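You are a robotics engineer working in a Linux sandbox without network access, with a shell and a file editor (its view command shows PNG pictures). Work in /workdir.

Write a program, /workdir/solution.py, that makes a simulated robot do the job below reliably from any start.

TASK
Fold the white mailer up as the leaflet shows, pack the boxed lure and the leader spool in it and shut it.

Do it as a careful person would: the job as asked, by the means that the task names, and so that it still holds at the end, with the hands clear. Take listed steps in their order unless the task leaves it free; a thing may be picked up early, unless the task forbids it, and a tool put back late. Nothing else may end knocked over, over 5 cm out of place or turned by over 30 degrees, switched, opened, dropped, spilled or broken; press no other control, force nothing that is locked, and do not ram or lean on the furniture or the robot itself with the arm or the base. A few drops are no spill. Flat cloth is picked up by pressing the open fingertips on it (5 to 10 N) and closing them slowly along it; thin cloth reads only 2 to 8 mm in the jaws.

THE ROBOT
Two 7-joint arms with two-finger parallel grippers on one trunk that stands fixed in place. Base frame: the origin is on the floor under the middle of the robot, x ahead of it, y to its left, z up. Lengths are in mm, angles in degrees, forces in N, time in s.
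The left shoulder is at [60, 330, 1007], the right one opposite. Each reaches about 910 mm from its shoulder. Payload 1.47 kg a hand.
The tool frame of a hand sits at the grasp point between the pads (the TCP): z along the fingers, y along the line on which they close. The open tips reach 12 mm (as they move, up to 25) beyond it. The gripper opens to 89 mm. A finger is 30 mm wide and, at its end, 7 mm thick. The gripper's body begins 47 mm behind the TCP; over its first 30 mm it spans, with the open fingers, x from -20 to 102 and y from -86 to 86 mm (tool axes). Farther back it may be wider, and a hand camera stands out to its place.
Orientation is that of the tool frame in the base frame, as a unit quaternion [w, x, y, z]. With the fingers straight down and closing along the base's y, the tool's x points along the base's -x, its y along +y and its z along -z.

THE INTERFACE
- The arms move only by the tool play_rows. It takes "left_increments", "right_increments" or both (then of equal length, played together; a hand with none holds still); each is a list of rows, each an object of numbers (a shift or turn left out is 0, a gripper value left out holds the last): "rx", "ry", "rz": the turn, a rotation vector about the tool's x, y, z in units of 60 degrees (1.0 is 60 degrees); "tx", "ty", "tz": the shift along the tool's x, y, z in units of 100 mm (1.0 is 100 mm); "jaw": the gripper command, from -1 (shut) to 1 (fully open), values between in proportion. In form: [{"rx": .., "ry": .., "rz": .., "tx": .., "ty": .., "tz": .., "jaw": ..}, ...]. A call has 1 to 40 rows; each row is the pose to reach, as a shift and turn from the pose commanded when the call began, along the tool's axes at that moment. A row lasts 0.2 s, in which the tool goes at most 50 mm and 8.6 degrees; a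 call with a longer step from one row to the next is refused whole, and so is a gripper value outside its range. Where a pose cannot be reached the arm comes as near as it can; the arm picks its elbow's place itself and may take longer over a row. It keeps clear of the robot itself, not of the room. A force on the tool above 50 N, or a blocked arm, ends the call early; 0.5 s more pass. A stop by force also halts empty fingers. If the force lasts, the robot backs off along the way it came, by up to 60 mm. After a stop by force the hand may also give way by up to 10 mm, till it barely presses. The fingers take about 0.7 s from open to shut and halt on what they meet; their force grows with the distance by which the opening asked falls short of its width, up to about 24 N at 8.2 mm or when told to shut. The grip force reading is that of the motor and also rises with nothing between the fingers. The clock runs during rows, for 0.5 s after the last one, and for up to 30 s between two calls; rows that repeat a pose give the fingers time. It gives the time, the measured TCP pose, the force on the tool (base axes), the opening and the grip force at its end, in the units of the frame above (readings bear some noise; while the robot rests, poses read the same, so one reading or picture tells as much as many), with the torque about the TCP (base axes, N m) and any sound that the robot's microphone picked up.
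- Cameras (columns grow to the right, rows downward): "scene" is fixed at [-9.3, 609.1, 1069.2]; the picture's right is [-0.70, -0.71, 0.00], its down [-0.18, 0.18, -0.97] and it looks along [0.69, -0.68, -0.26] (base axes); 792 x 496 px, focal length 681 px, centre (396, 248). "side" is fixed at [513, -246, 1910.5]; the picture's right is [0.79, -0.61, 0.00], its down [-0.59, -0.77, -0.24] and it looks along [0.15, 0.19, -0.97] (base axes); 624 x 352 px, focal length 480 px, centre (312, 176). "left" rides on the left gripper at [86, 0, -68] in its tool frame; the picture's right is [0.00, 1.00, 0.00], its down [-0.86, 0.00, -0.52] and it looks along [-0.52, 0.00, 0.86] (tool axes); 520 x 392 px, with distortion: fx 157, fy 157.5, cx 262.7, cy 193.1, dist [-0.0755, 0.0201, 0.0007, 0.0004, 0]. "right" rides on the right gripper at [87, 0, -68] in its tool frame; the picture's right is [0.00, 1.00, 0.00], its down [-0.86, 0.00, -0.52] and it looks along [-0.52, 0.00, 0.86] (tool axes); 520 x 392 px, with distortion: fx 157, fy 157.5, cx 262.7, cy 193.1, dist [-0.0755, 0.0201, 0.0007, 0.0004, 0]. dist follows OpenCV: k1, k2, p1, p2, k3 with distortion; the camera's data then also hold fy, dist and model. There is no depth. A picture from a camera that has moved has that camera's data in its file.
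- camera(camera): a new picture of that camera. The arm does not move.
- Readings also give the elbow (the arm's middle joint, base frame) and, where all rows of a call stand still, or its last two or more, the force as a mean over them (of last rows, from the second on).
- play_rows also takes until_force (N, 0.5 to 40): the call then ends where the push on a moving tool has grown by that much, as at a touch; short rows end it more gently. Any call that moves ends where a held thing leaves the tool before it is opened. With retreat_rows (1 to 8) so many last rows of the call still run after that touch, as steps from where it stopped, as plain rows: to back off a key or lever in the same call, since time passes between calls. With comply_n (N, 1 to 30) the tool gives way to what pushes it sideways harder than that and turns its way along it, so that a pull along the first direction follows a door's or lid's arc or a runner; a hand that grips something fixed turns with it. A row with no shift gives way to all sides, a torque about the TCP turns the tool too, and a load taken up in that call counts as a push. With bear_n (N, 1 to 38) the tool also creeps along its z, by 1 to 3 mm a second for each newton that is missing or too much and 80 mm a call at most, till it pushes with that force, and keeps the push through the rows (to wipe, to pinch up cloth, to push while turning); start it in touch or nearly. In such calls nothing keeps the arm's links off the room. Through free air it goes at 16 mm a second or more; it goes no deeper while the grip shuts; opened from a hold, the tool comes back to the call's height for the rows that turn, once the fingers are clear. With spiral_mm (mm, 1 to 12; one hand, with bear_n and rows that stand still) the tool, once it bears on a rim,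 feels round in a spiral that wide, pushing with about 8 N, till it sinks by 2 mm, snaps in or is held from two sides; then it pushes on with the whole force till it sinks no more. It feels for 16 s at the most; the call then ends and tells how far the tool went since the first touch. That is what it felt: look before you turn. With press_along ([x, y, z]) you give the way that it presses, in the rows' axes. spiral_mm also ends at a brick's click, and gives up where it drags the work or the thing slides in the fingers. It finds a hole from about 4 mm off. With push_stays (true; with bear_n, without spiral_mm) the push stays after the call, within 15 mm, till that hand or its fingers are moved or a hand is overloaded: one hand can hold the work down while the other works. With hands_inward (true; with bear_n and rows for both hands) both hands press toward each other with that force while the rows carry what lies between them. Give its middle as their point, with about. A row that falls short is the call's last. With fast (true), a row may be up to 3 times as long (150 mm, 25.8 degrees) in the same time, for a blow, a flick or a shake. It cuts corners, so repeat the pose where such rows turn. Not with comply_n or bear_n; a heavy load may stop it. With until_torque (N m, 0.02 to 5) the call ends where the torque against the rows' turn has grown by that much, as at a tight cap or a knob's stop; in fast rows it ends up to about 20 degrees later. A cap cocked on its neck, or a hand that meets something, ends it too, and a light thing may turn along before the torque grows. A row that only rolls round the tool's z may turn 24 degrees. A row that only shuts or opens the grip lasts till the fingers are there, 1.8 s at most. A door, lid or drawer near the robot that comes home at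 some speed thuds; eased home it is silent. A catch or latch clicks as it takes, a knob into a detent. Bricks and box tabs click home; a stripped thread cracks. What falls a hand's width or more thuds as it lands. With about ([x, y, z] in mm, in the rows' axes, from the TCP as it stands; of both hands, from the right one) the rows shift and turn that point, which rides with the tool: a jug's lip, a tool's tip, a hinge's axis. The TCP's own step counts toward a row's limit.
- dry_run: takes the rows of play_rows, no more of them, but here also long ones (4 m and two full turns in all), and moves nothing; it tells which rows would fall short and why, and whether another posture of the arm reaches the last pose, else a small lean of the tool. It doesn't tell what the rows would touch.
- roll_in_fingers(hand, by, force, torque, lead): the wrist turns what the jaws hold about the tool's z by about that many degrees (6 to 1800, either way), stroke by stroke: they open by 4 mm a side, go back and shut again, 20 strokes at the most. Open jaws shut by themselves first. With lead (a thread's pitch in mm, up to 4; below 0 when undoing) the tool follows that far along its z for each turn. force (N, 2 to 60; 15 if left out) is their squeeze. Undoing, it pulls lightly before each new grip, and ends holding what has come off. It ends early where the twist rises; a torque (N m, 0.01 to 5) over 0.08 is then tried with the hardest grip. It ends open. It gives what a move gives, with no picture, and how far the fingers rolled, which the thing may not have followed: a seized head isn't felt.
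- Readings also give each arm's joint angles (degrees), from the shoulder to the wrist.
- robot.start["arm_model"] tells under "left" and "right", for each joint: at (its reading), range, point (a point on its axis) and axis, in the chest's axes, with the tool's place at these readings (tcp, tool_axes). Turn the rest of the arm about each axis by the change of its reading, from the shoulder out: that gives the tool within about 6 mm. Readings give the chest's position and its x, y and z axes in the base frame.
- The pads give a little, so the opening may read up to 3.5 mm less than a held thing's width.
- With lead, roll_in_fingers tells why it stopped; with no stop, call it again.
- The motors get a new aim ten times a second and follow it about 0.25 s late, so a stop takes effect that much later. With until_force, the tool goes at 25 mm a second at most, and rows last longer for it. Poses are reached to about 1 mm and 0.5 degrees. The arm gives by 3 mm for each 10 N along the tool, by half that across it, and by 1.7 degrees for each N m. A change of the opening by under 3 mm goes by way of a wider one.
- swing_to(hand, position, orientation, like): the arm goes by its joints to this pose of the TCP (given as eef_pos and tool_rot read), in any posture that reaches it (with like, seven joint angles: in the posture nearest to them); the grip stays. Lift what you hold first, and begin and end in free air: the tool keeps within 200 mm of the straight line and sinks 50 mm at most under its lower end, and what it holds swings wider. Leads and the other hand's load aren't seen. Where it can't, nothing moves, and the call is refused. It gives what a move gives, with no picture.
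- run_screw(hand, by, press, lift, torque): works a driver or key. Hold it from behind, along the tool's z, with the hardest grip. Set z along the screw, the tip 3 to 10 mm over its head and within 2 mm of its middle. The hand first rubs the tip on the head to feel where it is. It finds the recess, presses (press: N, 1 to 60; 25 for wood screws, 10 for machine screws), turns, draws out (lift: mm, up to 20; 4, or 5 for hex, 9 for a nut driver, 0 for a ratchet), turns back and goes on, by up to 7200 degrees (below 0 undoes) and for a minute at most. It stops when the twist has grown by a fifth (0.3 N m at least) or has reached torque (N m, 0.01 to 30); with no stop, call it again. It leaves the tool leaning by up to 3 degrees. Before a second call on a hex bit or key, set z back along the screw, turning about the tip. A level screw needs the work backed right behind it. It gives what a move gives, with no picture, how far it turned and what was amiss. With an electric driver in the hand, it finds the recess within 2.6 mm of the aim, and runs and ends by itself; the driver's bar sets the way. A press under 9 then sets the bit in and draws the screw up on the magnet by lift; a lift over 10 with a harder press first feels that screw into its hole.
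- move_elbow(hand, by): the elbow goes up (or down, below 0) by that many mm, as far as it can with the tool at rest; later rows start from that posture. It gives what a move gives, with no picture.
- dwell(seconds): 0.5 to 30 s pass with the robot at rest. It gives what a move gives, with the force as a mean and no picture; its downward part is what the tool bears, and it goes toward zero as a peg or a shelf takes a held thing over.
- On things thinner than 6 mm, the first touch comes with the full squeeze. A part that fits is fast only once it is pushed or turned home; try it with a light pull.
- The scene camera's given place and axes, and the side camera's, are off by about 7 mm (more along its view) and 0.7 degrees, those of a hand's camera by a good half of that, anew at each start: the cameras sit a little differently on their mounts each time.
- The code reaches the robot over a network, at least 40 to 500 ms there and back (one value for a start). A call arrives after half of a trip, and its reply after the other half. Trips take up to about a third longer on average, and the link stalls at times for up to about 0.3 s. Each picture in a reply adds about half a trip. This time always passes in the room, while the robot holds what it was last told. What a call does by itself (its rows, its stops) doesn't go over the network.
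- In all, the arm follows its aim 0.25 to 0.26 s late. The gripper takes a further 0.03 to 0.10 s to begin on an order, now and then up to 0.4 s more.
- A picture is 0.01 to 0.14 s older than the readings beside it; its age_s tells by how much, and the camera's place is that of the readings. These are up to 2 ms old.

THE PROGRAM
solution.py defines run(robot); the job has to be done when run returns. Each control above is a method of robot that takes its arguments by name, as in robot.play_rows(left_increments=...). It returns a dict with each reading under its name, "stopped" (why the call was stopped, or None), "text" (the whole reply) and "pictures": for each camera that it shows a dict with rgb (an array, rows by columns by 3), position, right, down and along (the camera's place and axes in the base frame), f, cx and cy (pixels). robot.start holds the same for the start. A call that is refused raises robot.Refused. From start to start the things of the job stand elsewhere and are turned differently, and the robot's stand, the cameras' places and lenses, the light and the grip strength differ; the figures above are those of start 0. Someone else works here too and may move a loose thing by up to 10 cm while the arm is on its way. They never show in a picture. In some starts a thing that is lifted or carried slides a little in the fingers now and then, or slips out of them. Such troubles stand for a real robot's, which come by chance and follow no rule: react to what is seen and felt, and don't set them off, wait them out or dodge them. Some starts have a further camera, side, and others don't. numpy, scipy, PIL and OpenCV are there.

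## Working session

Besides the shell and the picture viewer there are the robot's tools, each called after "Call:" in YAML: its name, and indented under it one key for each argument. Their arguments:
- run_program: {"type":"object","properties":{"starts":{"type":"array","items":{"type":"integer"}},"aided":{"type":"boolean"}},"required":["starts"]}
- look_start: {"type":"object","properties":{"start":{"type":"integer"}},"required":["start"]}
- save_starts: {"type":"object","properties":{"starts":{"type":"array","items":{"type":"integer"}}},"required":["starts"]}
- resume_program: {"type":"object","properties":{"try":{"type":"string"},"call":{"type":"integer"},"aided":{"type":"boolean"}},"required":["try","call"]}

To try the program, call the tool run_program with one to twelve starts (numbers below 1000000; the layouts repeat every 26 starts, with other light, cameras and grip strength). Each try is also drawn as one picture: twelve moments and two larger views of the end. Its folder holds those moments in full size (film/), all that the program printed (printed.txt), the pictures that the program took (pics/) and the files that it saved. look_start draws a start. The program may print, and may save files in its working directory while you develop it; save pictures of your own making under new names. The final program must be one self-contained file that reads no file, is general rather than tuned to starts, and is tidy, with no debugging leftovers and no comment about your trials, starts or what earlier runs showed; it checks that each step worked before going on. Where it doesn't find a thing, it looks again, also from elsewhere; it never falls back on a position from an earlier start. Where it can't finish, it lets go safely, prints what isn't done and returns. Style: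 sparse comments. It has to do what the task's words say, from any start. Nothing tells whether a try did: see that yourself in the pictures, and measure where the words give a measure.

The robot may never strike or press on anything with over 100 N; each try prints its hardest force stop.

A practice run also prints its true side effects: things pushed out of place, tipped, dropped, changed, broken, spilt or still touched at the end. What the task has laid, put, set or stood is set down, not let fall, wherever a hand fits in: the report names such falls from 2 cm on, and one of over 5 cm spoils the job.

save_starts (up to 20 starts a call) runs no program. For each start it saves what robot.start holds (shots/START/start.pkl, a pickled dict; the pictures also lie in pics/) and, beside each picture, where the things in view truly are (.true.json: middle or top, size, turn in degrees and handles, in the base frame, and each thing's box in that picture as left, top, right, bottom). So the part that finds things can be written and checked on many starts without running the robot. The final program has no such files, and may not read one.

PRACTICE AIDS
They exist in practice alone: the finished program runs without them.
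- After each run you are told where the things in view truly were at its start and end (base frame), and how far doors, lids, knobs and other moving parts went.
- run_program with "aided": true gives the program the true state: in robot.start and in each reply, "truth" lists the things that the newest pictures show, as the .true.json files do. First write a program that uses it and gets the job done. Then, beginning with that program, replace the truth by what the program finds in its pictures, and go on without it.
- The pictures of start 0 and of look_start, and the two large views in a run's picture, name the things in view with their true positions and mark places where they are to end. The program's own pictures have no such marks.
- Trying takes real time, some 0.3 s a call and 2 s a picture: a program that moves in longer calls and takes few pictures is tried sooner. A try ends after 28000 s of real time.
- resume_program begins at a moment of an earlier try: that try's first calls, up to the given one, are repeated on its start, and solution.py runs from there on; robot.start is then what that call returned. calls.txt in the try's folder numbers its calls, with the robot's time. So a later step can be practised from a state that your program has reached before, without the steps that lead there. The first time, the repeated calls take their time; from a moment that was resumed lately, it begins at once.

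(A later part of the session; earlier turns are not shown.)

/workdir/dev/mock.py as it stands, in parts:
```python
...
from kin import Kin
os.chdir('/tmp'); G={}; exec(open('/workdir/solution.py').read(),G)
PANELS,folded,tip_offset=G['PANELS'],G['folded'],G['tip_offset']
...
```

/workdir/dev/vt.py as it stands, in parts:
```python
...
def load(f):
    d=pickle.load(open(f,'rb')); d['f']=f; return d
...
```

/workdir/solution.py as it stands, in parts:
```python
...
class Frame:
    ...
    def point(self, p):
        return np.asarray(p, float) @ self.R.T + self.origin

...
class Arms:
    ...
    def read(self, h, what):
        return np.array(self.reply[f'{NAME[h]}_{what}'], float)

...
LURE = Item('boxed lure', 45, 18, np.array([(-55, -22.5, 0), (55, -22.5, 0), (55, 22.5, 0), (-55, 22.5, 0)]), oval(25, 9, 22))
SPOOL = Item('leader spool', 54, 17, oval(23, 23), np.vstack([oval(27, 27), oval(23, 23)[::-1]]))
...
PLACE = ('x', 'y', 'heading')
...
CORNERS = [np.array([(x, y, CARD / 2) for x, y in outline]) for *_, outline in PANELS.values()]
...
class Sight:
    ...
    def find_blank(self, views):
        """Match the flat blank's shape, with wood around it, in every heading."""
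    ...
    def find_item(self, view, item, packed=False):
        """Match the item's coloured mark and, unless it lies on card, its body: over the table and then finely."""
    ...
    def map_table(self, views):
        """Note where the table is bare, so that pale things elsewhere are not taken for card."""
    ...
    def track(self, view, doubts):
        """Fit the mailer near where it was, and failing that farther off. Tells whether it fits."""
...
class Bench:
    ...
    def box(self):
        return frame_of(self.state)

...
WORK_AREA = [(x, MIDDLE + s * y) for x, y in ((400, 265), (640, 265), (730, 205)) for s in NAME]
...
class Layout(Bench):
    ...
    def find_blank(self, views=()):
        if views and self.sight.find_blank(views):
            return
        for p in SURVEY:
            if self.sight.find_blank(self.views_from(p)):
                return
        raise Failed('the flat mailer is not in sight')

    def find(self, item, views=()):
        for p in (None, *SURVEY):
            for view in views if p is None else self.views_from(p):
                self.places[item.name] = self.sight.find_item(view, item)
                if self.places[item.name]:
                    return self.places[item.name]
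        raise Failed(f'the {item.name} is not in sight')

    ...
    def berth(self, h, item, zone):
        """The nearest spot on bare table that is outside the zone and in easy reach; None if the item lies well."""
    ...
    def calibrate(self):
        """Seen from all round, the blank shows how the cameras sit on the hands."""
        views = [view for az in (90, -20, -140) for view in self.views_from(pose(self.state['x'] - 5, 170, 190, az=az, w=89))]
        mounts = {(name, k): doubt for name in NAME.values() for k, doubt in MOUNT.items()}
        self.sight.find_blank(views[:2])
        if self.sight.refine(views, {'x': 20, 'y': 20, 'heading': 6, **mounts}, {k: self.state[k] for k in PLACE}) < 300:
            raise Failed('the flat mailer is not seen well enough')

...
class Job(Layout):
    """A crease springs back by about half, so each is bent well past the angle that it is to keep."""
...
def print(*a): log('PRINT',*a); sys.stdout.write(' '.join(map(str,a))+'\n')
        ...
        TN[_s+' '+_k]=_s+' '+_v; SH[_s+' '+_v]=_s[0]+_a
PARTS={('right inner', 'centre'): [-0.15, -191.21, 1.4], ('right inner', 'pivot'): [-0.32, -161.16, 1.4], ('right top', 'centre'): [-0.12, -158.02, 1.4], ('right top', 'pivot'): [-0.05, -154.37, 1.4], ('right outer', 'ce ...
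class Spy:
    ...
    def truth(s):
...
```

```bash
cd /tmp; cat > /tmp/t1.py <<'E'
import pickle,glob,numpy as np
G={}; exec(open('/workdir/solution.py').read(),G); globals().update({k:v for k,v in G.items() if k not in('print','__builtins__')})
V=[pickle.load(open(f,'rb')) for f in sorted(glob.glob('/workdir/runs/056_start110/view_*.pkl'))]
class R:
    Refused=ValueError; start=pickle.load(open('/workdir/shots/6/start.pkl','rb'))
    def camera(s,camera): return dict(pictures={camera:s.d['pic']},text='',truth=[s.d['T'][n] for n in s.d['seen']])
r=R(); j=Job(r)
def view(d): r.d=d; j.arms.reply=d['reply']; j.arms.robot.ang=dict(d['ang']); j.arms.robot.T=dict(d['T']); return j.view(1 if d['cam']=='left' else -1)
vs=[view(d) for d in V[:2]]; j.find_blank(vs); j.sight.map_table(vs); print(j.sight.edge)
for it in(LURE,SPOOL): j.find(it,vs); print(j.berth(1 if it is LURE else -1,it,[*WORK_AREA,*j.box.point(np.vstack(CORNERS))[:,:2]]))
it=iter([V[5:7],V[7:9],V[9:11]]); j.views_from=lambda p:[view(d) for d in next(it)]; j.calibrate()
for d in V[11:]:
    if d['cam']=='scene' or len([n for n in d['seen'] if 'mailer' in n])<4: continue
    v=view(d); j.state.update(zip(PLACE,j.arms.robot.truth())); j.state.update(d['ang'])
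    j.sight.track(v,{'x':4,'y':4,'heading':2,**{k:6 for k,a in d['ang'].items() if abs(a)>3}})
    if j.state['left outer']>80:
        for item in (LURE,SPOOL): j.sight.find_item(v,item,True)
E
python3 /tmp/t1.py; cut -c1-170 /tmp/log.txt
```

```text
432.0
None
None
[2] FIND_BLANK [583.6  44.6 -17.7] err [ 4.  -3.  -0.3]
   item boxed lure l False [740. 325.] 28 true ([741.0, 325.0, 749.0], -150.0)
[2] BERTH boxed lure None
   item leader spool l False None true ([647.0, -311.0, 748.0], 83.0)
   item leader spool r False [ 646. -314.] 0 true ([647.0, -311.0, 748.0], 83.0)
[2] BERTH leader spool None
[8] CALIBRATE err [-0.5  0.3  0. ] [ 0.1 -0.1  0.4  0.5 -0.9  2.9 -0.  -0.2  0.4  2.7  2.7  0.3]
[9] LOOK r False 0.98 30 0.5s err [0. 0. 0.] [506.7  10.5  -1.6] M[507, 10, 741, -2, 0]
   OVERRIDE place
[10] LOOK l True 0.95 221 0.3s err [-1.3  0.4 -0.1] [510.2  12.7  -4. ] F=74 M[511, 12, 741, -4, 0]
[11] LOOK l True 0.98 135 0.4s err [-0.1  0.5  0. ] [507.8  12.3  -3. ] B=22 M[508, 12, 742, -3, 0]
[12] LOOK r True 0.95 76 0.5s err [-0.7  0.6  0.2] [506.8  11.5  -2.5] rbe=-38 F=61 B=96 lbe=-38
[13] LOOK r True 0.95 81 0.5s err [-0.6  0.5  0.2] [507.5  12.6  -2.5] F=90 B=93
[14] LOOK r True 0.97 106 0.6s err [-0.2 -0.  -0. ] [585.1   7.9  -0.2] rbe=-34/-38 M[585, 8, 742, 0, 0]
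[15] LOOK r True 0.97 136 0.6s err [-1.   0.9  0.2] [585.9  10.1   1. ] rfe=78 rbe=77 B=86 M[587, 9, 742, 1, 0]
[16] LOOK r True 0.93 167 0.8s err [-0.5  1.2  0. ] [586.7   9.4   0.8] ro=33/38 ri=5 rt=25 rfe=83 ro=38 B=83
[17] LOOK l True 0.97 159 0.9s err [-0.9 -0.2 -0.1] [585.2  10.3   0.5] ri=99 rt=80 rfe=90 ro=90 rbe=90 B=86 M[586, 11, 741, 1, 0]
[18] LOOK l True 0.97 166 0.9s err [-0.9 -0.4 -0.3] [584.8   9.6  -0.1] F=78/90
[19] LOOK l True 0.97 137 0.9s err [-1.5  0.6 -0.3] [583.7  10.7  -0.3] lfe=77 lbe=76
[20] LOOK l True 0.92 208 1.1s err [-0.3 -0.  -0.1] [585.5  11.4   0. ] rt=73/80 ro=85/90 lfe=83 lt=27 lo=37 li=4 lbe=79
[21] LOOK l True 0.97 120 1.1s err [ 0.4 -1.9 -0.2] [585.3   6.9  -0.1] lfe=90 lt=80 lo=90 li=99 lbe=90 M[585, 9, 741, 0, 0]
   item boxed lure l True None true ([741.0, 325.0, 749.0], -150.0)
   item leader spool l True None true ([647.0, -311.0, 748.0], 83.0)
[22] LOOK r True 0.93 91 1.1s err [-3.4  2.7 -0.4] [581.5  11.5  -0.3]
   OVERRIDE place
   item boxed lure r True None true ([741.0, 325.0, 749.0], -150.0)
   item leader spool r True None true ([647.0, -311.0, 748.0], 83.0)
[23] LOOK l True 0.96 37 2.2s err [-5.6  0.   3.1] [579.4   8.8   3.2]
   OVERRIDE place
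   item boxed lure l True None true ([741.0, 325.0, 749.0], -150.0)
   item leader spool l True None true ([647.0, -311.0, 748.0], 83.0)
[24] LOOK r True 0.94 99 1.1s err [-3.9  2.3 -0.3] [581.1  11.   -0.2]
   OVERRIDE place
   item boxed lure r True None true ([741.0, 325.0, 763.0], -150.0)
   item leader spool r True None true ([647.0, -311.0, 748.0], 83.0)
[25] LOOK l True 0.98 59 1.2s err [-0.3  0.3 -0.3] [584.4   9.2  -0.1]
   item boxed lure l True [617.4  50.2] 271 true ([618.0, 8.0, 752.0], -90.0)
   item leader spool l True None true ([647.0, -311.0, 748.0], 83.0)
[26] LOOK r False 0.00 0 2.2s err [0. 0. 0.] [584.6   8.9   0.2]
   OVERRIDE place
   item boxed lure r True None true ([618.0, 8.0, 752.0], -90.0)
   item leader spool r True None true ([647.0, -311.0, 748.0], 83.0)
[27] LOOK l True 0.98 178 1.1s err [-0.4 -1.7 -0.2] [584.2   7.2  -0.1] lbe=85/90
   item boxed lure l True [615.2  47.2] 273 true ([618.0, 8.0, 752.0], -90.0)
   item leader spool l True None true ([647.0, -311.0, 765.0], 83.0)
[28] LOOK r True 0.95 121 1.2s err [0.3 0.1 0. ] [584.9   9.    0.2]
   item boxed lure r True [616.9  49. ] 271 true ([618.0, 8.0, 752.0], -90.0)
   item leader spool r True [562.9  10. ] 0 true ([563.0, 9.0, 751.0], 122.0)
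[29] LOOK r True 0.90 133 1.1s err [-1.1  3.7 -0.6] [583.5  12.6  -0.4]
   OVERRIDE place
   item boxed lure r True None true ([618.0, 8.0, 752.0], -90.0)
   item leader spool r True None true ([563.0, 9.0, 751.0], 122.0)
[30] LOOK r True 0.93 96 1.1s err [-1.   4.5 -0.3] [583.4  12.3   0.1] ro=95/90
   OVERRIDE place
   item boxed lure r True None true ([617.0, 7.0, 752.0], -90.0)
   item leader spool r True None true ([563.0, 8.0, 751.0], 122.0)
[31] LOOK r True 0.93 111 1.1s err [-1.3  3.1  0.1] [541.   12.9   0.9] M[542, 10, 742, 1, 0]
   OVERRIDE place
   item boxed lure r True None true ([576.0, 10.0, 752.0], -89.0)
   item leader spool r True None true ([521.0, 10.0, 752.0], 123.0)
[32] LOOK l True 0.97 198 1.2s err [ 0.3 -1.2  1.6] [542.    8.6   2.5] rw=103
   OVERRIDE place
   item boxed lure l True None true ([575.0, 10.0, 752.0], -89.0)
   item leader spool l True None true ([520.0, 10.0, 751.0], 123.0)
[33] LOOK l True 0.98 154 1.2s err [-0.6 -1.4  0.1] [540.6   9.    0.6] lfe=82/90
   item boxed lure l True None true ([575.0, 10.0, 752.0], -90.0)
   item leader spool l True None true ([520.0, 11.0, 751.0], 123.0)
[34] LOOK l True 0.99 105 1.3s err [-1.5  0.  -1.2] [541.2   9.6  -0.9] ro=85/90 lw=102 T=52
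   item boxed lure l True None true ([576.0, 9.0, 752.0], -90.0)
   item leader spool l True None true ([521.0, 10.0, 752.0], 122.0)
[35] LOOK r True 0.78 149 1.3s err [-1.5  3.1 -0.7] [540.9  13.   -0.4] F=96/90
   OVERRIDE place
   item boxed lure r True None true ([576.0, 10.0, 752.0], -90.0)
   item leader spool r True None true ([521.0, 10.0, 751.0], 122.0)
[36] LOOK l True 0.99 258 1.4s err [-0.1 -0.1  0.3] [542.5   9.5   0.6] rt=77/81 ro=84/90 B=91 L=91 T=88
   item boxed lure l True None true ([576.0, 9.0, 752.0], -90.0)
   item leader spool l True None true ([521.0, 10.0, 751.0], 122.0)
[37] LOOK r True 0.86 267 1.4s err [-1.   3.6 -0.9] [541.6  13.2  -0.6] F=95/89 lt=74/81
   OVERRIDE place
   item boxed lure r True None true ([576.0, 9.0, 752.0], -90.0)
   item leader spool r True None true ([521.0, 10.0, 751.0], 122.0)
```

Call:
run_program:
  starts: [210,211,213,216,228,229,218,219,223,208]
  aided: true

```text
start 210: the program ran to its end; ended at 839 s after 336 calls; force stops 0; side effects: none; picture: runs/057_start210/film.png
truly, at the start (base frame, mm): white mailer middle [683.0, -10.0, 741.0], turned 124.0 degrees; boxed lure middle [642.0, 282.0, 749.0], turned 58.0 degrees; white mailer inside top [680.0, -12.0, 743.0], turned 124.0 degrees; leader spool middle [839.0, -250.0, 748.0], turned -34.0 degrees; white mailer tuck flap middle [466.0, -156.0, 741.0], turned to -0.0 degrees (shut 90.0, open 0.0); white mailer lid middle [536.0, -109.0, 741.0], turned to -0.0 degrees (shut 90.0, open 0.0); white mailer left lid wing middle [593.0, -196.0, 741.0], turned to 0.0 degrees (shut 90.0, open 0.0); white mailer right lid wing middle [477.0, -22.0, 741.0], turned to 0.0 degrees (shut 90.0, open 0.0); white mailer back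 wall middle [609.0, -60.0, 741.0], turned to -0.0 degrees (shut 90.0, open 0.0); white mailer left back ear middle [674.0, -156.0, 741.0], turned to 0.0 degrees (shut 90.0, open 0.0); white mailer right back ear middle [545.0, 37.0, 741.0], turned to 0.0 degrees (shut 90.0, open 0.0)
truly, at the end (base frame, mm): white mailer middle [545.0, 9.0, 741.0], turned -90.0 degrees; boxed lure middle [578.0, 5.0, 752.0], turned 89.0 degrees; white mailer inside top [549.0, 9.0, 743.0], turned -90.0 degrees; leader spool middle [522.0, 10.0, 751.0], turned 7.0 degrees; white mailer right wall top middle [545.0, -82.0, 803.0], turned to 80.5 degrees (shut 90.0, open 0.0); white mailer left wall top middle [545.0, 99.0, 803.0], turned to 81.5 degrees (shut 90.0, open 0.0); white mailer right outer wall middle [545.0, -85.0, 772.0], turned to 89.6 degrees (shut 90.0, open 0.0); white mailer left outer wall middle [545.0, 102.0, 772.0], turned to 89.6 degrees (shut 90.0, open 0.0); white mailer right lid wing middle [545.0, -69.0, 778.0], turned to 101.6 degrees (shut 90.0, open 0.0); white mailer right inner wall middle [545.0, -78.0, 774.0], turned to 98.7 degrees (shut 90.0, open 0.0); white mailer left lid wing middle [545.0, 86.0, 778.0], turned to 101.7 degrees (shut 90.0, open 0.0); white mailer left inner wall middle [545.0, 95.0, 774.0], turned to 97.8 degrees (shut 90.0, open 0.0); white mailer right front ear middle [511.0, -81.0, 771.0], turned to 89.5 degrees (shut 90.0, open 0.0); white mailer right back ear middle [577.0, -82.0, 770.0], turned to 89.5 degrees (shut 90.0, open 0.0); white mailer left front ear middle [512.0, 99.0, 771.0], turned to 89.5 degrees (shut 90.0, open 0.0); white mailer left back ear middle [578.0, 99.0, 770.0], turned to 89.5 degrees (shut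 90.0, open 0.0)
truly, parts that move: white mailer tuck flap turns from 90 (shut) to 0 (open) degrees: -0 at the start, -0 to 114.6 on the way, 88.5 at the end; white mailer lid turns from 90 (shut) to 0 (open) degrees: -0 at the start, -5.1 to 91.1 on the way, 91 at the end; white mailer left lid wing turns from 90 (shut) to 0 (open) degrees: 0 at the start, -0.5 to 172 on the way, 101.7 at the end; white mailer right lid wing turns from 90 (shut) to 0 (open) degrees: 0 at the start, 0 to 172 on the way, 101.6 at the end; white mailer back wall turns from 90 (shut) to 0 (open) degrees: -0 at the start, -0 to 161.6 on the way, 91.3 at the end; white mailer left back ear turns from 90 (shut) to 0 (open) degrees: 0 at the start, -75.5 to 143.6 on the way, 89.5 at the end; white mailer right back ear turns from 90 (shut) to 0 (open) degrees: 0 at the start, -75.5 to 143 on the way, 89.5 at the end; white mailer right inner wall turns from 90 (shut) to 0 (open) degrees: 0 at the start, -0.8 to 108.6 on the way, 98.7 at the end
The mailer is folded, packed and shut.

start 211: the program ran to its end; ended at 213 s after 83 calls; force stops 0; side effects: none; picture: runs/057_start211/film.png
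truly, at the start (base frame, mm): white mailer middle [685.0, 36.0, 741.0], turned 87.0 degrees; boxed lure middle [873.0, 406.0, 749.0], turned -95.0 degrees; white mailer inside top [681.0, 36.0, 743.0], turned 87.0 degrees; leader spool middle [724.0, -275.0, 748.0], turned -3.0 degrees
truly, at the end (base frame, mm): white mailer middle [686.0, 36.0, 742.0], turned 87.0 degrees; boxed lure middle [873.0, 406.0, 749.0], turned -95.0 degrees; white mailer inside top [682.0, 36.0, 743.0], turned 87.0 degrees; leader spool middle [724.0, -275.0, 748.0], turned -3.0 degrees; white mailer right lid wing middle [513.0, 149.0, 742.0], turned to 0.0 degrees (shut 90.0, open 0.0); white mailer right back ear middle [603.0, 156.0, 742.0], turned to 0.0 degrees (shut 90.0, open 0.0); white mailer left lid wing middle [503.0, -60.0, 742.0], turned to 0.0 degrees (shut 90.0, open 0.0); white mailer tuck flap middle [425.0, 49.0, 742.0], turned to -0.0 degrees (shut 90.0, open 0.0); white mailer lid middle [509.0, 45.0, 742.0], turned to 0.0 degrees (shut 90.0, open 0.0); white mailer left back ear middle [592.0, -76.0, 742.0], turned to 0.0 degrees (shut 90.0, open 0.0); white mailer right inner wall middle [695.0, 227.0, 742.0], turned to -0.0 degrees (shut 90.0, open 0.0); white mailer left inner wall middle [677.0, -155.0, 742.0], turned to -0.0 degrees (shut 90.0, open 0.0); white mailer right wall top middle [693.0, 194.0, 742.0], turned to -0.0 degrees (shut 90.0, open 0.0); white mailer right outer wall middle [692.0, 160.0, 742.0], turned to 0.0 degrees (shut 90.0, open 0.0); white mailer back wall middle [596.0, 40.0, 741.0], turned to 0.0 degrees (shut 90.0, open 0.0); white mailer left wall top middle [678.0, -122.0, 742.0], turned to -0.0 degrees (shut 90.0, open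 0.0)
truly, parts that move: white mailer right lid wing turns from 90 (shut) to 0 (open) degrees: 0 at the start, 0 to 0 on the way, 0 at the end; white mailer right back ear turns from 90 (shut) to 0 (open) degrees: 0 at the start, 0 to 0 on the way, 0 at the end; white mailer lid turns from 90 (shut) to 0 (open) degrees: -0 at the start, -0 to -0 on the way, 0 at the end; white mailer right inner wall turns from 90 (shut) to 0 (open) degrees: 0 at the start, 0 to 0 on the way, -0 at the end; white mailer tuck flap turns from 90 (shut) to 0 (open) degrees: -0 at the start, -0 to -0 on the way, -0 at the end; white mailer right wall top turns from 90 (shut) to 0 (open) degrees: 0 at the start, 0 to 0 on the way, -0 at the end; white mailer right outer wall turns from 90 (shut) to 0 (open) degrees: -0 at the start, -0 to -0 on the way, 0 at the end; white mailer back wall turns from 90 (shut) to 0 (open) degrees: -0 at the start, -0 to -0 on the way, 0 at the end
Stopped: the boxed lure cannot be moved. Not done: lay out the work, raise the front and back walls, fold the right side, fold the left side, pack the boxed lure, pack the leader spool, shut the lid.

start 213: the program ran to its end; ended at 876 s after 333 calls; force stops 0; side effects: none; picture: runs/057_start213/film.png
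truly, at the start (base frame, mm): white mailer middle [631.0, 31.0, 741.0], turned 39.0 degrees; boxed lure middle [768.0, 257.0, 749.0], turned -170.0 degrees; white mailer inside top [629.0, 34.0, 743.0], turned 39.0 degrees; leader spool middle [730.0, -207.0, 748.0], turned -34.0 degrees; white mailer tuck flap middle [467.0, 234.0, 741.0], turned to -0.0 degrees (shut 90.0, open 0.0); white mailer lid middle [520.0, 169.0, 741.0], turned to -0.0 degrees (shut 90.0, open 0.0); white mailer right lid wing middle [601.0, 235.0, 741.0], turned to 0.0 degrees (shut 90.0, open 0.0); white mailer left lid wing middle [438.0, 104.0, 741.0], turned to 0.0 degrees (shut 90.0, open 0.0); white mailer back wall middle [575.0, 100.0, 741.0], turned to -0.0 degrees (shut 90.0, open 0.0); white mailer right back ear middle [666.0, 172.0, 741.0], turned to 0.0 degrees (shut 90.0, open 0.0); white mailer left inner wall middle [483.0, -90.0, 741.0], turned to 0.0 degrees (shut 90.0, open 0.0); white mailer left back ear middle [486.0, 26.0, 741.0], turned to 0.0 degrees (shut 90.0, open 0.0); white mailer left wall top middle [509.0, -69.0, 741.0], turned to 0.0 degrees (shut 90.0, open 0.0); white mailer left outer wall middle [535.0, -47.0, 741.0], turned to -0.0 degrees (shut 90.0, open 0.0); white mailer left front ear middle [597.0, -111.0, 741.0], turned to -0.0 degrees (shut 90.0, open 0.0); white mailer right outer wall middle [728.0, 109.0, 741.0], turned to -0.0 degrees (shut 90.0, open 0.0)
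truly, at the end (base frame, mm): white mailer middle [543.0, 10.0, 741.0], turned -90.0 degrees; boxed lure middle [575.0, 9.0, 752.0], turned -91.0 degrees; white mailer inside top [547.0, 10.0, 743.0], turned -90.0 degrees; leader spool middle [520.0, 10.0, 751.0], turned 7.0 degrees; white mailer left wall top middle [543.0, 100.0, 803.0], turned to 81.0 degrees (shut 90.0, open 0.0); white mailer right wall top middle [543.0, -80.0, 803.0], turned to 80.7 degrees (shut 90.0, open 0.0); white mailer left outer wall middle [543.0, 104.0, 772.0], turned to 89.6 degrees (shut 90.0, open 0.0); white mailer right outer wall middle [543.0, -83.0, 772.0], turned to 89.6 degrees (shut 90.0, open 0.0); white mailer left lid wing middle [544.0, 88.0, 778.0], turned to 101.8 degrees (shut 90.0, open 0.0); white mailer left inner wall middle [543.0, 97.0, 774.0], turned to 98.3 degrees (shut 90.0, open 0.0); white mailer right lid wing middle [544.0, -67.0, 778.0], turned to 101.9 degrees (shut 90.0, open 0.0); white mailer right inner wall middle [543.0, -76.0, 774.0], turned to 98.6 degrees (shut 90.0, open 0.0); white mailer left front ear middle [510.0, 100.0, 771.0], turned to 89.5 degrees (shut 90.0, open 0.0); white mailer right front ear middle [510.0, -80.0, 771.0], turned to 89.5 degrees (shut 90.0, open 0.0); white mailer left back ear middle [576.0, 100.0, 770.0], turned to 89.5 degrees (shut 90.0, open 0.0); white mailer right back ear middle [576.0, -80.0, 770.0], turned to 89.5 degrees (shut 90.0, open 0.0)
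truly, parts that move: white mailer tuck flap turns from 90 (shut) to 0 (open) degrees: -0 at the start, -0.4 to 108.3 on the way, 88.4 at the end; white mailer lid turns from 90 (shut) to 0 (open) degrees: -0 at the start, -5.4 to 91.2 on the way, 91.2 at the end; white mailer right lid wing turns from 90 (shut) to 0 (open) degrees: 0 at the start, 0 to 172 on the way, 101.9 at the end; white mailer left lid wing turns from 90 (shut) to 0 (open) degrees: 0 at the start, 0 to 172 on the way, 101.8 at the end; white mailer back wall turns from 90 (shut) to 0 (open) degrees: -0 at the start, -0 to 161.1 on the way, 91.1 at the end; white mailer right back ear turns from 90 (shut) to 0 (open) degrees: 0 at the start, -73.7 to 144.1 on the way, 89.5 at the end; white mailer left inner wall turns from 90 (shut) to 0 (open) degrees: 0 at the start, -1.2 to 101.3 on the way, 98.3 at the end; white mailer left back ear turns from 90 (shut) to 0 (open) degrees: 0 at the start, -73.7 to 143.5 on the way, 89.5 at the end
The mailer is folded, packed and shut.

start 216: the program ran to its end; ended at 930 s after 383 calls; force stops 0; side effects: none; picture: runs/057_start216/film.png
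truly, at the start (base frame, mm): white mailer middle [631.0, -164.0, 741.0], turned 52.0 degrees; boxed lure middle [567.0, 186.0, 749.0], turned -83.0 degrees; white mailer inside top [628.0, -162.0, 743.0], turned 52.0 degrees; leader spool middle [848.0, -370.0, 748.0], turned 113.0 degrees; white mailer left inner wall middle [515.0, -315.0, 741.0], turned to 0.0 degrees (shut 90.0, open 0.0); white mailer left wall top middle [535.0, -289.0, 741.0], turned to 0.0 degrees (shut 90.0, open 0.0); white mailer left outer wall middle [556.0, -262.0, 741.0], turned to -0.0 degrees (shut 90.0, open 0.0); white mailer left back ear middle [491.0, -202.0, 741.0], turned to 0.0 degrees (shut 90.0, open 0.0); white mailer tuck flap middle [424.0, -4.0, 741.0], turned to -0.0 degrees (shut 90.0, open 0.0); white mailer right lid wing middle [554.0, 28.0, 741.0], turned to 0.0 degrees (shut 90.0, open 0.0); white mailer lid middle [491.0, -56.0, 741.0], turned to -0.0 degrees (shut 90.0, open 0.0); white mailer left lid wing middle [426.0, -138.0, 741.0], turned to 0.0 degrees (shut 90.0, open 0.0); white mailer left front ear middle [630.0, -310.0, 741.0], turned to -0.0 degrees (shut 90.0, open 0.0); white mailer right back ear middle [632.0, -18.0, 741.0], turned to 0.0 degrees (shut 90.0, open 0.0); white mailer back wall middle [560.0, -109.0, 741.0], turned to -0.0 degrees (shut 90.0, open 0.0); white mailer front wall middle [702.0, -219.0, 741.0], turned to 0.0 degrees (shut 90.0, open 0.0)
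truly, at the end (base frame, mm): white mailer middle [547.0, 9.0, 741.0], turned -90.0 degrees; boxed lure middle [579.0, 10.0, 752.0], turned -90.0 degrees; white mailer inside top [551.0, 9.0, 743.0], turned -90.0 degrees; leader spool middle [526.0, 7.0, 751.0], turned 153.0 degrees; white mailer left wall top middle [546.0, 99.0, 803.0], turned to 80.5 degrees (shut 90.0, open 0.0); white mailer right wall top middle [548.0, -82.0, 803.0], turned to 80.7 degrees (shut 90.0, open 0.0); white mailer left outer wall middle [546.0, 102.0, 772.0], turned to 89.6 degrees (shut 90.0, open 0.0); white mailer left lid wing middle [547.0, 86.0, 778.0], turned to 101.7 degrees (shut 90.0, open 0.0); white mailer right outer wall middle [548.0, -85.0, 772.0], turned to 89.6 degrees (shut 90.0, open 0.0); white mailer left inner wall middle [546.0, 95.0, 774.0], turned to 98.7 degrees (shut 90.0, open 0.0); white mailer right lid wing middle [548.0, -69.0, 778.0], turned to 101.9 degrees (shut 90.0, open 0.0); white mailer right inner wall middle [548.0, -78.0, 774.0], turned to 98.6 degrees (shut 90.0, open 0.0); white mailer left front ear middle [513.0, 99.0, 771.0], turned to 89.5 degrees (shut 90.0, open 0.0); white mailer left back ear middle [579.0, 99.0, 770.0], turned to 89.5 degrees (shut 90.0, open 0.0); white mailer right front ear middle [514.0, -82.0, 771.0], turned to 89.5 degrees (shut 90.0, open 0.0); white mailer right back ear middle [580.0, -81.0, 770.0], turned to 89.5 degrees (shut 90.0, open 0.0)
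truly, parts that move: white mailer left inner wall turns from 90 (shut) to 0 (open) degrees: 0 at the start, 0 to 108.9 on the way, 98.7 at the end; white mailer left wall top turns from 90 (shut) to 0 (open) degrees: 0 at the start, 0 to 92.5 on the way, 80.5 at the end; white mailer left outer wall turns from 90 (shut) to 0 (open) degrees: -0 at the start, -0 to 90.4 on the way, 89.6 at the end; white mailer left back ear turns from 90 (shut) to 0 (open) degrees: 0 at the start, -75.3 to 142.4 on the way, 89.5 at the end; white mailer tuck flap turns from 90 (shut) to 0 (open) degrees: -0 at the start, -0 to 115.2 on the way, 88.5 at the end; white mailer right lid wing turns from 90 (shut) to 0 (open) degrees: 0 at the start, 0 to 172 on the way, 101.9 at the end; white mailer lid turns from 90 (shut) to 0 (open) degrees: -0 at the start, -4 to 91.1 on the way, 91 at the end; white mailer left lid wing turns from 90 (shut) to 0 (open) degrees: 0 at the start, -0.1 to 172 on the way, 101.7 at the end
The mailer is folded, packed and shut.

start 228: the program ran to its end; ended at 795 s after 293 calls; force stops 0; side effects: none; picture: runs/057_start228/film.png
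truly, at the start (base frame, mm): white mailer middle [611.0, -12.0, 741.0], turned 61.0 degrees; boxed lure middle [760.0, 393.0, 749.0], turned -82.0 degrees; white mailer inside top [608.0, -10.0, 743.0], turned 61.0 degrees; leader spool middle [702.0, -333.0, 748.0], turned 72.0 degrees
truly, at the end (base frame, mm): white mailer middle [615.0, 24.0, 741.0], turned -88.0 degrees; boxed lure middle [695.0, 384.0, 749.0], turned -83.0 degrees; white mailer inside top [619.0, 24.0, 743.0], turned -88.0 degrees; leader spool middle [702.0, -333.0, 748.0], turned 72.0 degrees; white mailer left front ear middle [543.0, 138.0, 769.0], turned to -4.9 degrees (shut 90.0, open 0.0); white mailer right inner wall middle [619.0, -93.0, 808.0], turned to 47.8 degrees (shut 90.0, open 0.0); white mailer left lid wing middle [676.0, 131.0, 861.0], turned to 0.2 degrees (shut 90.0, open 0.0); white mailer right wall top middle [619.0, -116.0, 785.0], turned to 50.0 degrees (shut 90.0, open 0.0); white mailer left inner wall middle [609.0, 215.0, 742.0], turned to 0.0 degrees (shut 90.0, open 0.0); white mailer right front ear middle [577.0, -73.0, 776.0], turned to 77.4 degrees (shut 90.0, open 0.0); white mailer left wall top middle [610.0, 182.0, 742.0], turned to 0.2 degrees (shut 90.0, open 0.0); white mailer left outer wall middle [611.0, 148.0, 742.0], turned to 0.2 degrees (shut 90.0, open 0.0); white mailer right lid wing middle [683.0, -78.0, 861.0], turned to 0.2 degrees (shut 90.0, open 0.0); white mailer right outer wall middle [619.0, -93.0, 761.0], turned to 40.6 degrees (shut 90.0, open 0.0); white mailer front wall middle [548.0, 22.0, 771.0], turned to 75.7 degrees (shut 90.0, open 0.0); white mailer tuck flap middle [683.0, 26.0, 944.0], turned to 0.2 degrees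 (shut 90.0, open 0.0)
truly, parts that move: white mailer right lid wing turns from 90 (shut) to 0 (open) degrees: 0 at the start, 0 to 0.3 on the way, 0.2 at the end; white mailer right back ear turns from 90 (shut) to 0 (open) degrees: 0 at the start, -75.6 to 145.8 on the way, 82.6 at the end; white mailer lid turns from 90 (shut) to 0 (open) degrees: -0 at the start, -4 to 11.6 on the way, 0.1 at the end; white mailer tuck flap turns from 90 (shut) to 0 (open) degrees: -0 at the start, -0 to 0.4 on the way, 0.2 at the end; white mailer back wall turns from 90 (shut) to 0 (open) degrees: -0 at the start, -0 to 161.6 on the way, 87.2 at the end; white mailer right wall top turns from 90 (shut) to 0 (open) degrees: 0 at the start, -0.7 to 98.4 on the way, 50 at the end; white mailer right outer wall turns from 90 (shut) to 0 (open) degrees: -0 at the start, -0 to 90.4 on the way, 40.6 at the end; white mailer right inner wall turns from 90 (shut) to 0 (open) degrees: 0 at the start, -1.6 to 93.9 on the way, 47.8 at the end
backing off: a move was stopped again and again
backing off: a move was stopped again and again
backing off: a move was stopped again and again
Stopped: the right outer will not stay folded. Not done: fold the right side, fold the left side, pack the boxed lure, pack the leader spool, shut the lid.

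start 229: the program ran to its end; ended at 308 s after 154 calls; force stops 0; side effects: none; picture: runs/057_start229/film.png
truly, at the start (base frame, mm): white mailer middle [614.0, 71.0, 741.0], turned 152.0 degrees; boxed lure middle [586.0, 310.0, 749.0], turned -177.0 degrees; white mailer inside top [612.0, 68.0, 743.0], turned 152.0 degrees; leader spool middle [736.0, -167.0, 748.0], turned 101.0 degrees; white mailer right inner wall middle [445.0, 161.0, 741.0], turned to -0.0 degrees (shut 90.0, open 0.0); white mailer right wall top middle [474.0, 145.0, 741.0], turned to -0.0 degrees (shut 90.0, open 0.0); white mailer right front ear middle [553.0, 204.0, 741.0], turned to -0.0 degrees (shut 90.0, open 0.0); white mailer right outer wall middle [504.0, 129.0, 741.0], turned to -0.0 degrees (shut 90.0, open 0.0); white mailer right back ear middle [470.0, 48.0, 741.0], turned to -0.0 degrees (shut 90.0, open 0.0); white mailer front wall middle [656.0, 150.0, 741.0], turned to 0.0 degrees (shut 90.0, open 0.0); white mailer back wall middle [572.0, -8.0, 741.0], turned to -0.0 degrees (shut 90.0, open 0.0); white mailer right lid wing middle [438.0, -37.0, 741.0], turned to -0.0 degrees (shut 90.0, open 0.0)
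truly, at the end (base frame, mm): white mailer middle [568.0, 8.0, 742.0], turned -92.0 degrees; boxed lure middle [575.0, 339.0, 749.0], turned 179.0 degrees; white mailer inside top [572.0, 8.0, 743.0], turned -92.0 degrees; leader spool middle [690.0, -285.0, 748.0], turned 100.0 degrees; white mailer left front ear middle [503.0, 127.0, 769.0], turned to -4.7 degrees (shut 90.0, open 0.0); white mailer right front ear middle [495.0, -105.0, 769.0], turned to -4.7 degrees (shut 90.0, open 0.0); white mailer left inner wall middle [575.0, 199.0, 742.0], turned to 0.0 degrees (shut 90.0, open 0.0); white mailer right inner wall middle [561.0, -183.0, 742.0], turned to 0.0 degrees (shut 90.0, open 0.0); white mailer left wall top middle [574.0, 166.0, 742.0], turned to 0.2 degrees (shut 90.0, open 0.0); white mailer right wall top middle [562.0, -150.0, 742.0], turned to 0.2 degrees (shut 90.0, open 0.0); white mailer left outer wall middle [573.0, 132.0, 742.0], turned to 0.0 degrees (shut 90.0, open 0.0); white mailer right outer wall middle [564.0, -116.0, 742.0], turned to 0.0 degrees (shut 90.0, open 0.0); white mailer front wall middle [501.0, 11.0, 771.0], turned to 73.8 degrees (shut 90.0, open 0.0); white mailer left back ear middle [661.0, 121.0, 742.0], turned to 0.3 degrees (shut 90.0, open 0.0); white mailer right back ear middle [652.0, -111.0, 742.0], turned to 0.1 degrees (shut 90.0, open 0.0); white mailer back wall middle [658.0, 5.0, 742.0], turned to 0.0 degrees (shut 90.0, open 0.0)
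truly, parts that move: white mailer right inner wall turns from 90 (shut) to 0 (open) degrees: -0 at the start, -0 to -0 on the way, 0 at the end; white mailer right wall top turns from 90 (shut) to 0 (open) degrees: -0 at the start, -0 to 0.2 on the way, 0.2 at the end; white mailer right front ear turns from 90 (shut) to 0 (open) degrees: -0 at the start, -18.2 to 0.5 on the way, -4.7 at the end; white mailer right outer wall turns from 90 (shut) to 0 (open) degrees: -0 at the start, -0 to 0.6 on the way, 0 at the end; white mailer right back ear turns from 90 (shut) to 0 (open) degrees: -0 at the start, -0 to 0.3 on the way, 0.1 at the end; white mailer front wall turns from 90 (shut) to 0 (open) degrees: 0 at the start, 0 to 143.4 on the way, 73.8 at the end; white mailer back wall turns from 90 (shut) to 0 (open) degrees: -0 at the start, -0 to 2.7 on the way, 0 at the end; white mailer right lid wing turns from 90 (shut) to 0 (open) degrees: -0 at the start, -0 to 0.4 on the way, 0.3 at the end
backing off: left hand out of reach, approached as far as the arm can: row 7 (row 7: the arm is stretched; short by 23.0 mm and 2.0 degrees)
backing off: left hand out of reach, approached as far as the arm can: row 7 (row 7: the arm is stretched; short by 25.0 mm and 2.0 degrees)
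backing off: left hand out of reach, approached as far as the arm can: row 7 (row 7: the arm is stretched; short by 23.0 mm and 2.0 degrees)
backing off: left hand out of reach, approached as far as the arm can: row 7 (row 7: the arm is stretched; short by 25.0 mm and 2.0 degrees)
Stopped: the back will not stay folded. Not done: raise the front and back walls, fold the right side, fold the left side, pack the boxed lure, pack the leader spool, shut the lid.

start 218: the program ran to its end; ended at 840 s after 305 calls; force stops 0; side effects: none; picture: runs/057_start218/film.png
truly, at the start (base frame, mm): white mailer middle [557.0, 112.0, 741.0], turned -108.0 degrees; boxed lure middle [791.0, 503.0, 749.0], turned 161.0 degrees; white mailer inside top [560.0, 111.0, 743.0], turned -108.0 degrees; leader spool middle [790.0, -108.0, 748.0], turned 36.0 degrees
truly, at the end (base frame, mm): white mailer middle [547.0, 12.0, 741.0], turned -90.0 degrees; boxed lure middle [580.0, 11.0, 752.0], turned -91.0 degrees; white mailer inside top [551.0, 12.0, 743.0], turned -90.0 degrees; leader spool middle [524.0, 9.0, 751.0], turned 76.0 degrees; white mailer right wall top middle [548.0, -78.0, 803.0], turned to 81.4 degrees (shut 90.0, open 0.0); white mailer left wall top middle [547.0, 103.0, 803.0], turned to 81.0 degrees (shut 90.0, open 0.0); white mailer right outer wall middle [548.0, -81.0, 772.0], turned to 89.6 degrees (shut 90.0, open 0.0); white mailer right lid wing middle [548.0, -64.0, 778.0], turned to 103.0 degrees (shut 90.0, open 0.0); white mailer right inner wall middle [548.0, -74.0, 774.0], turned to 97.9 degrees (shut 90.0, open 0.0); white mailer left outer wall middle [547.0, 106.0, 772.0], turned to 89.6 degrees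 (shut 90.0, open 0.0); white mailer right front ear middle [515.0, -78.0, 771.0], turned to 89.5 degrees (shut 90.0, open 0.0); white mailer left inner wall middle [547.0, 99.0, 774.0], turned to 98.3 degrees (shut 90.0, open 0.0); white mailer left lid wing middle [547.0, 89.0, 778.0], turned to 103.0 degrees (shut 90.0, open 0.0); white mailer right back ear middle [580.0, -77.0, 770.0], turned to 89.5 degrees (shut 90.0, open 0.0); white mailer left front ear middle [514.0, 102.0, 771.0], turned to 89.5 degrees (shut 90.0, open 0.0); white mailer left back ear middle [579.0, 103.0, 770.0], turned to 89.5 degrees (shut 90.0, open 0.0)
truly, parts that move: white mailer left front ear turns from 90 (shut) to 0 (open) degrees: -0 at the start, -13.9 to 149.8 on the way, 89.5 at the end; white mailer left outer wall turns from 90 (shut) to 0 (open) degrees: -0 at the start, -0 to 90.4 on the way, 89.6 at the end; white mailer front wall turns from 90 (shut) to 0 (open) degrees: 0 at the start, 0 to 141.6 on the way, 89.1 at the end; white mailer left wall top turns from 90 (shut) to 0 (open) degrees: 0 at the start, 0 to 96.6 on the way, 81 at the end; white mailer left inner wall turns from 90 (shut) to 0 (open) degrees: 0 at the start, 0 to 100.3 on the way, 98.3 at the end; white mailer left back ear turns from 90 (shut) to 0 (open) degrees: 0 at the start, -74.9 to 143.7 on the way, 89.5 at the end; white mailer back wall turns from 90 (shut) to 0 (open) degrees: -0 at the start, -0 to 161.4 on the way, 91.3 at the end; white mailer right front ear turns from 90 (shut) to 0 (open) degrees: -0 at the start, -13.9 to 148.6 on the way, 89.5 at the end
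The mailer is folded, packed and shut.

start 219: the program ran to its end; ended at 764 s after 311 calls; force stops 0; side effects: none; picture: runs/057_start219/film.png
truly, at the start (base frame, mm): white mailer middle [568.0, -96.0, 741.0], turned -79.0 degrees; boxed lure middle [791.0, 186.0, 749.0], turned 18.0 degrees; white mailer inside top [572.0, -95.0, 743.0], turned -79.0 degrees; leader spool middle [750.0, -429.0, 748.0], turned 114.0 degrees; white mailer right front ear middle [505.0, -227.0, 741.0], turned to -0.0 degrees (shut 90.0, open 0.0); white mailer right inner wall middle [606.0, -284.0, 741.0], turned to 0.0 degrees (shut 90.0, open 0.0); white mailer right wall top middle [600.0, -251.0, 741.0], turned to 0.0 degrees (shut 90.0, open 0.0); white mailer right outer wall middle [593.0, -218.0, 741.0], turned to -0.0 degrees (shut 90.0, open 0.0); white mailer right back ear middle [678.0, -193.0, 741.0], turned to 0.0 degrees (shut 90.0, open 0.0); white mailer front wall middle [481.0, -114.0, 741.0], turned to 0.0 degrees (shut 90.0, open 0.0); white mailer back wall middle [656.0, -78.0, 741.0], turned to -0.0 degrees (shut 90.0, open 0.0); white mailer right lid wing middle [764.0, -163.0, 741.0], turned to 0.0 degrees (shut 90.0, open 0.0)
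truly, at the end (base frame, mm): white mailer middle [542.0, 11.0, 741.0], turned -89.0 degrees; boxed lure middle [573.0, 7.0, 752.0], turned 89.0 degrees; white mailer inside top [546.0, 11.0, 743.0], turned -89.0 degrees; leader spool middle [520.0, 9.0, 751.0], turned 163.0 degrees; white mailer right wall top middle [542.0, -79.0, 803.0], turned to 80.9 degrees (shut 90.0, open 0.0); white mailer left wall top middle [541.0, 101.0, 803.0], turned to 80.6 degrees (shut 90.0, open 0.0); white mailer right outer wall middle [543.0, -83.0, 772.0], turned to 89.6 degrees (shut 90.0, open 0.0); white mailer left outer wall middle [541.0, 104.0, 772.0], turned to 89.6 degrees (shut 90.0, open 0.0); white mailer right lid wing middle [543.0, -66.0, 778.0], turned to 103.0 degrees (shut 90.0, open 0.0); white mailer right inner wall middle [542.0, -76.0, 774.0], turned to 98.4 degrees (shut 90.0, open 0.0); white mailer left lid wing middle [541.0, 88.0, 778.0], turned to 101.8 degrees (shut 90.0, open 0.0); white mailer left inner wall middle [541.0, 97.0, 774.0], turned to 98.7 degrees (shut 90.0, open 0.0); white mailer right front ear middle [509.0, -80.0, 771.0], turned to 89.5 degrees (shut 90.0, open 0.0); white mailer right back ear middle [575.0, -79.0, 770.0], turned to 89.5 degrees (shut 90.0, open 0.0); white mailer left front ear middle [508.0, 101.0, 771.0], turned to 89.5 degrees (shut 90.0, open 0.0); white mailer left back ear middle [573.0, 101.0, 770.0], turned to 89.5 degrees (shut 90.0, open 0.0)
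truly, parts that move: white mailer right front ear turns from 90 (shut) to 0 (open) degrees: -0 at the start, -14.7 to 146.6 on the way, 89.5 at the end; white mailer right inner wall turns from 90 (shut) to 0 (open) degrees: 0 at the start, -0.6 to 107.4 on the way, 98.4 at the end; white mailer right wall top turns from 90 (shut) to 0 (open) degrees: 0 at the start, -0.7 to 95.3 on the way, 80.9 at the end; white mailer right outer wall turns from 90 (shut) to 0 (open) degrees: -0 at the start, -0 to 90.4 on the way, 89.6 at the end; white mailer right back ear turns from 90 (shut) to 0 (open) degrees: 0 at the start, -74.5 to 145.8 on the way, 89.5 at the end; white mailer front wall turns from 90 (shut) to 0 (open) degrees: 0 at the start, 0 to 142.1 on the way, 89.1 at the end; white mailer back wall turns from 90 (shut) to 0 (open) degrees: -0 at the start, -0 to 161.3 on the way, 91.3 at the end; white mailer right lid wing turns from 90 (shut) to 0 (open) degrees: 0 at the start, 0 to 172 on the way, 103 at the end
The mailer is folded, packed and shut.

start 223: the program ran to its end; ended at 737 s after 303 calls; force stops 0; side effects: none; picture: runs/057_start223/film.png
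truly, at the start (base frame, mm): white mailer middle [608.0, 117.0, 741.0], turned -75.0 degrees; boxed lure middle [673.0, 495.0, 749.0], turned -123.0 degrees; white mailer inside top [611.0, 118.0, 743.0], turned -75.0 degrees; leader spool middle [739.0, -189.0, 748.0], turned 8.0 degrees
truly, at the end (base frame, mm): white mailer middle [540.0, 9.0, 741.0], turned -90.0 degrees; boxed lure middle [571.0, 9.0, 752.0], turned -91.0 degrees; white mailer inside top [544.0, 9.0, 743.0], turned -90.0 degrees; leader spool middle [515.0, 7.0, 751.0], turned 46.0 degrees; white mailer right wall top middle [540.0, -81.0, 803.0], turned to 80.5 degrees (shut 90.0, open 0.0); white mailer left wall top middle [540.0, 99.0, 803.0], turned to 79.9 degrees (shut 90.0, open 0.0); white mailer right outer wall middle [540.0, -85.0, 772.0], turned to 89.6 degrees (shut 90.0, open 0.0); white mailer left outer wall middle [540.0, 102.0, 772.0], turned to 89.6 degrees (shut 90.0, open 0.0); white mailer right lid wing middle [540.0, -68.0, 778.0], turned to 102.9 degrees (shut 90.0, open 0.0); white mailer right inner wall middle [540.0, -77.0, 774.0], turned to 98.7 degrees (shut 90.0, open 0.0); white mailer left lid wing middle [540.0, 86.0, 778.0], turned to 101.5 degrees (shut 90.0, open 0.0); white mailer left inner wall middle [540.0, 95.0, 774.0], turned to 99.3 degrees (shut 90.0, open 0.0); white mailer right front ear middle [507.0, -81.0, 771.0], turned to 89.5 degrees (shut 90.0, open 0.0); white mailer right back ear middle [572.0, -81.0, 770.0], turned to 89.5 degrees (shut 90.0, open 0.0); white mailer left front ear middle [507.0, 99.0, 771.0], turned to 89.5 degrees (shut 90.0, open 0.0); white mailer left back ear middle [572.0, 99.0, 770.0], turned to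 89.5 degrees (shut 90.0, open 0.0)
truly, parts that move: white mailer left front ear turns from 90 (shut) to 0 (open) degrees: -0 at the start, -16.7 to 145.6 on the way, 89.5 at the end; white mailer left outer wall turns from 90 (shut) to 0 (open) degrees: -0 at the start, -0 to 90.4 on the way, 89.6 at the end; white mailer left wall top turns from 90 (shut) to 0 (open) degrees: 0 at the start, 0 to 91.9 on the way, 79.9 at the end; white mailer left inner wall turns from 90 (shut) to 0 (open) degrees: 0 at the start, -0.5 to 109.5 on the way, 99.3 at the end; white mailer front wall turns from 90 (shut) to 0 (open) degrees: 0 at the start, 0 to 142.7 on the way, 89.1 at the end; white mailer left back ear turns from 90 (shut) to 0 (open) degrees: 0 at the start, -75 to 142.9 on the way, 89.5 at the end; white mailer back wall turns from 90 (shut) to 0 (open) degrees: -0 at the start, -0 to 161.5 on the way, 91.3 at the end; white mailer left lid wing turns from 90 (shut) to 0 (open) degrees: 0 at the start, -0.3 to 172 on the way, 101.5 at the end
The mailer is folded, packed and shut.

start 208: the program ran to its end; ended at 794 s after 312 calls; force stops 0; side effects: none; picture: runs/057_start208/film.png
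truly, at the start (base frame, mm): white mailer middle [568.0, 0.0, 741.0], turned -65.0 degrees; boxed lure middle [649.0, 284.0, 749.0], turned 15.0 degrees; white mailer inside top [572.0, 2.0, 743.0], turned -65.0 degrees; leader spool middle [753.0, -236.0, 748.0], turned 122.0 degrees; white mailer left inner wall middle [488.0, 174.0, 741.0], turned to 0.0 degrees (shut 90.0, open 0.0); white mailer left wall top middle [502.0, 143.0, 741.0], turned to 0.0 degrees (shut 90.0, open 0.0); white mailer left outer wall middle [516.0, 113.0, 741.0], turned to -0.0 degrees (shut 90.0, open 0.0); white mailer left front ear middle [439.0, 69.0, 741.0], turned to -0.0 degrees (shut 90.0, open 0.0); white mailer left back ear middle [599.0, 142.0, 741.0], turned to 0.0 degrees (shut 90.0, open 0.0); white mailer front wall middle [487.0, -37.0, 741.0], turned to 0.0 degrees (shut 90.0, open 0.0); white mailer left lid wing middle [686.0, 170.0, 741.0], turned to 0.0 degrees (shut 90.0, open 0.0); white mailer back wall middle [649.0, 38.0, 741.0], turned to -0.0 degrees (shut 90.0, open 0.0); white mailer lid middle [729.0, 74.0, 741.0], turned to -0.0 degrees (shut 90.0, open 0.0)
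truly, at the end (base frame, mm): white mailer middle [546.0, 11.0, 741.0], turned -90.0 degrees; boxed lure middle [577.0, 11.0, 752.0], turned 89.0 degrees; white mailer inside top [550.0, 11.0, 743.0], turned -90.0 degrees; leader spool middle [521.0, 10.0, 751.0], turned 162.0 degrees; white mailer left wall top middle [546.0, 101.0, 803.0], turned to 80.2 degrees (shut 90.0, open 0.0); white mailer right wall top middle [546.0, -79.0, 803.0], turned to 80.8 degrees (shut 90.0, open 0.0); white mailer left outer wall middle [546.0, 105.0, 772.0], turned to 89.6 degrees (shut 90.0, open 0.0); white mailer right outer wall middle [546.0, -82.0, 772.0], turned to 89.6 degrees (shut 90.0, open 0.0); white mailer left inner wall middle [546.0, 97.0, 774.0], turned to 99.1 degrees (shut 90.0, open 0.0); white mailer left lid wing middle [547.0, 88.0, 778.0], turned to 101.8 degrees (shut 90.0, open 0.0); white mailer right lid wing middle [546.0, -66.0, 778.0], turned to 101.8 degrees (shut 90.0, open 0.0); white mailer right inner wall middle [546.0, -75.0, 774.0], turned to 98.4 degrees (shut 90.0, open 0.0); white mailer left front ear middle [513.0, 101.0, 771.0], turned to 89.5 degrees (shut 90.0, open 0.0); white mailer right front ear middle [513.0, -79.0, 771.0], turned to 89.5 degrees (shut 90.0, open 0.0); white mailer left back ear middle [578.0, 101.0, 770.0], turned to 89.5 degrees (shut 90.0, open 0.0); white mailer right back ear middle [578.0, -79.0, 770.0], turned to 89.5 degrees (shut 90.0, open 0.0)
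truly, parts that move: white mailer left inner wall turns from 90 (shut) to 0 (open) degrees: 0 at the start, -0.3 to 108.9 on the way, 99.1 at the end; white mailer left wall top turns from 90 (shut) to 0 (open) degrees: 0 at the start, 0 to 92.5 on the way, 80.2 at the end; white mailer left outer wall turns from 90 (shut) to 0 (open) degrees: -0 at the start, -0 to 90.4 on the way, 89.6 at the end; white mailer left front ear turns from 90 (shut) to 0 (open) degrees: -0 at the start, -14 to 148 on the way, 89.5 at the end; white mailer left back ear turns from 90 (shut) to 0 (open) degrees: 0 at the start, -74.4 to 140.2 on the way, 89.5 at the end; white mailer front wall turns from 90 (shut) to 0 (open) degrees: 0 at the start, 0 to 141.6 on the way, 89.1 at the end; white mailer left lid wing turns from 90 (shut) to 0 (open) degrees: 0 at the start, -0.4 to 172 on the way, 101.8 at the end; white mailer back wall turns from 90 (shut) to 0 (open) degrees: -0 at the start, -0 to 161.3 on the way, 91.3 at the end
The mailer is folded, packed and shut.
```

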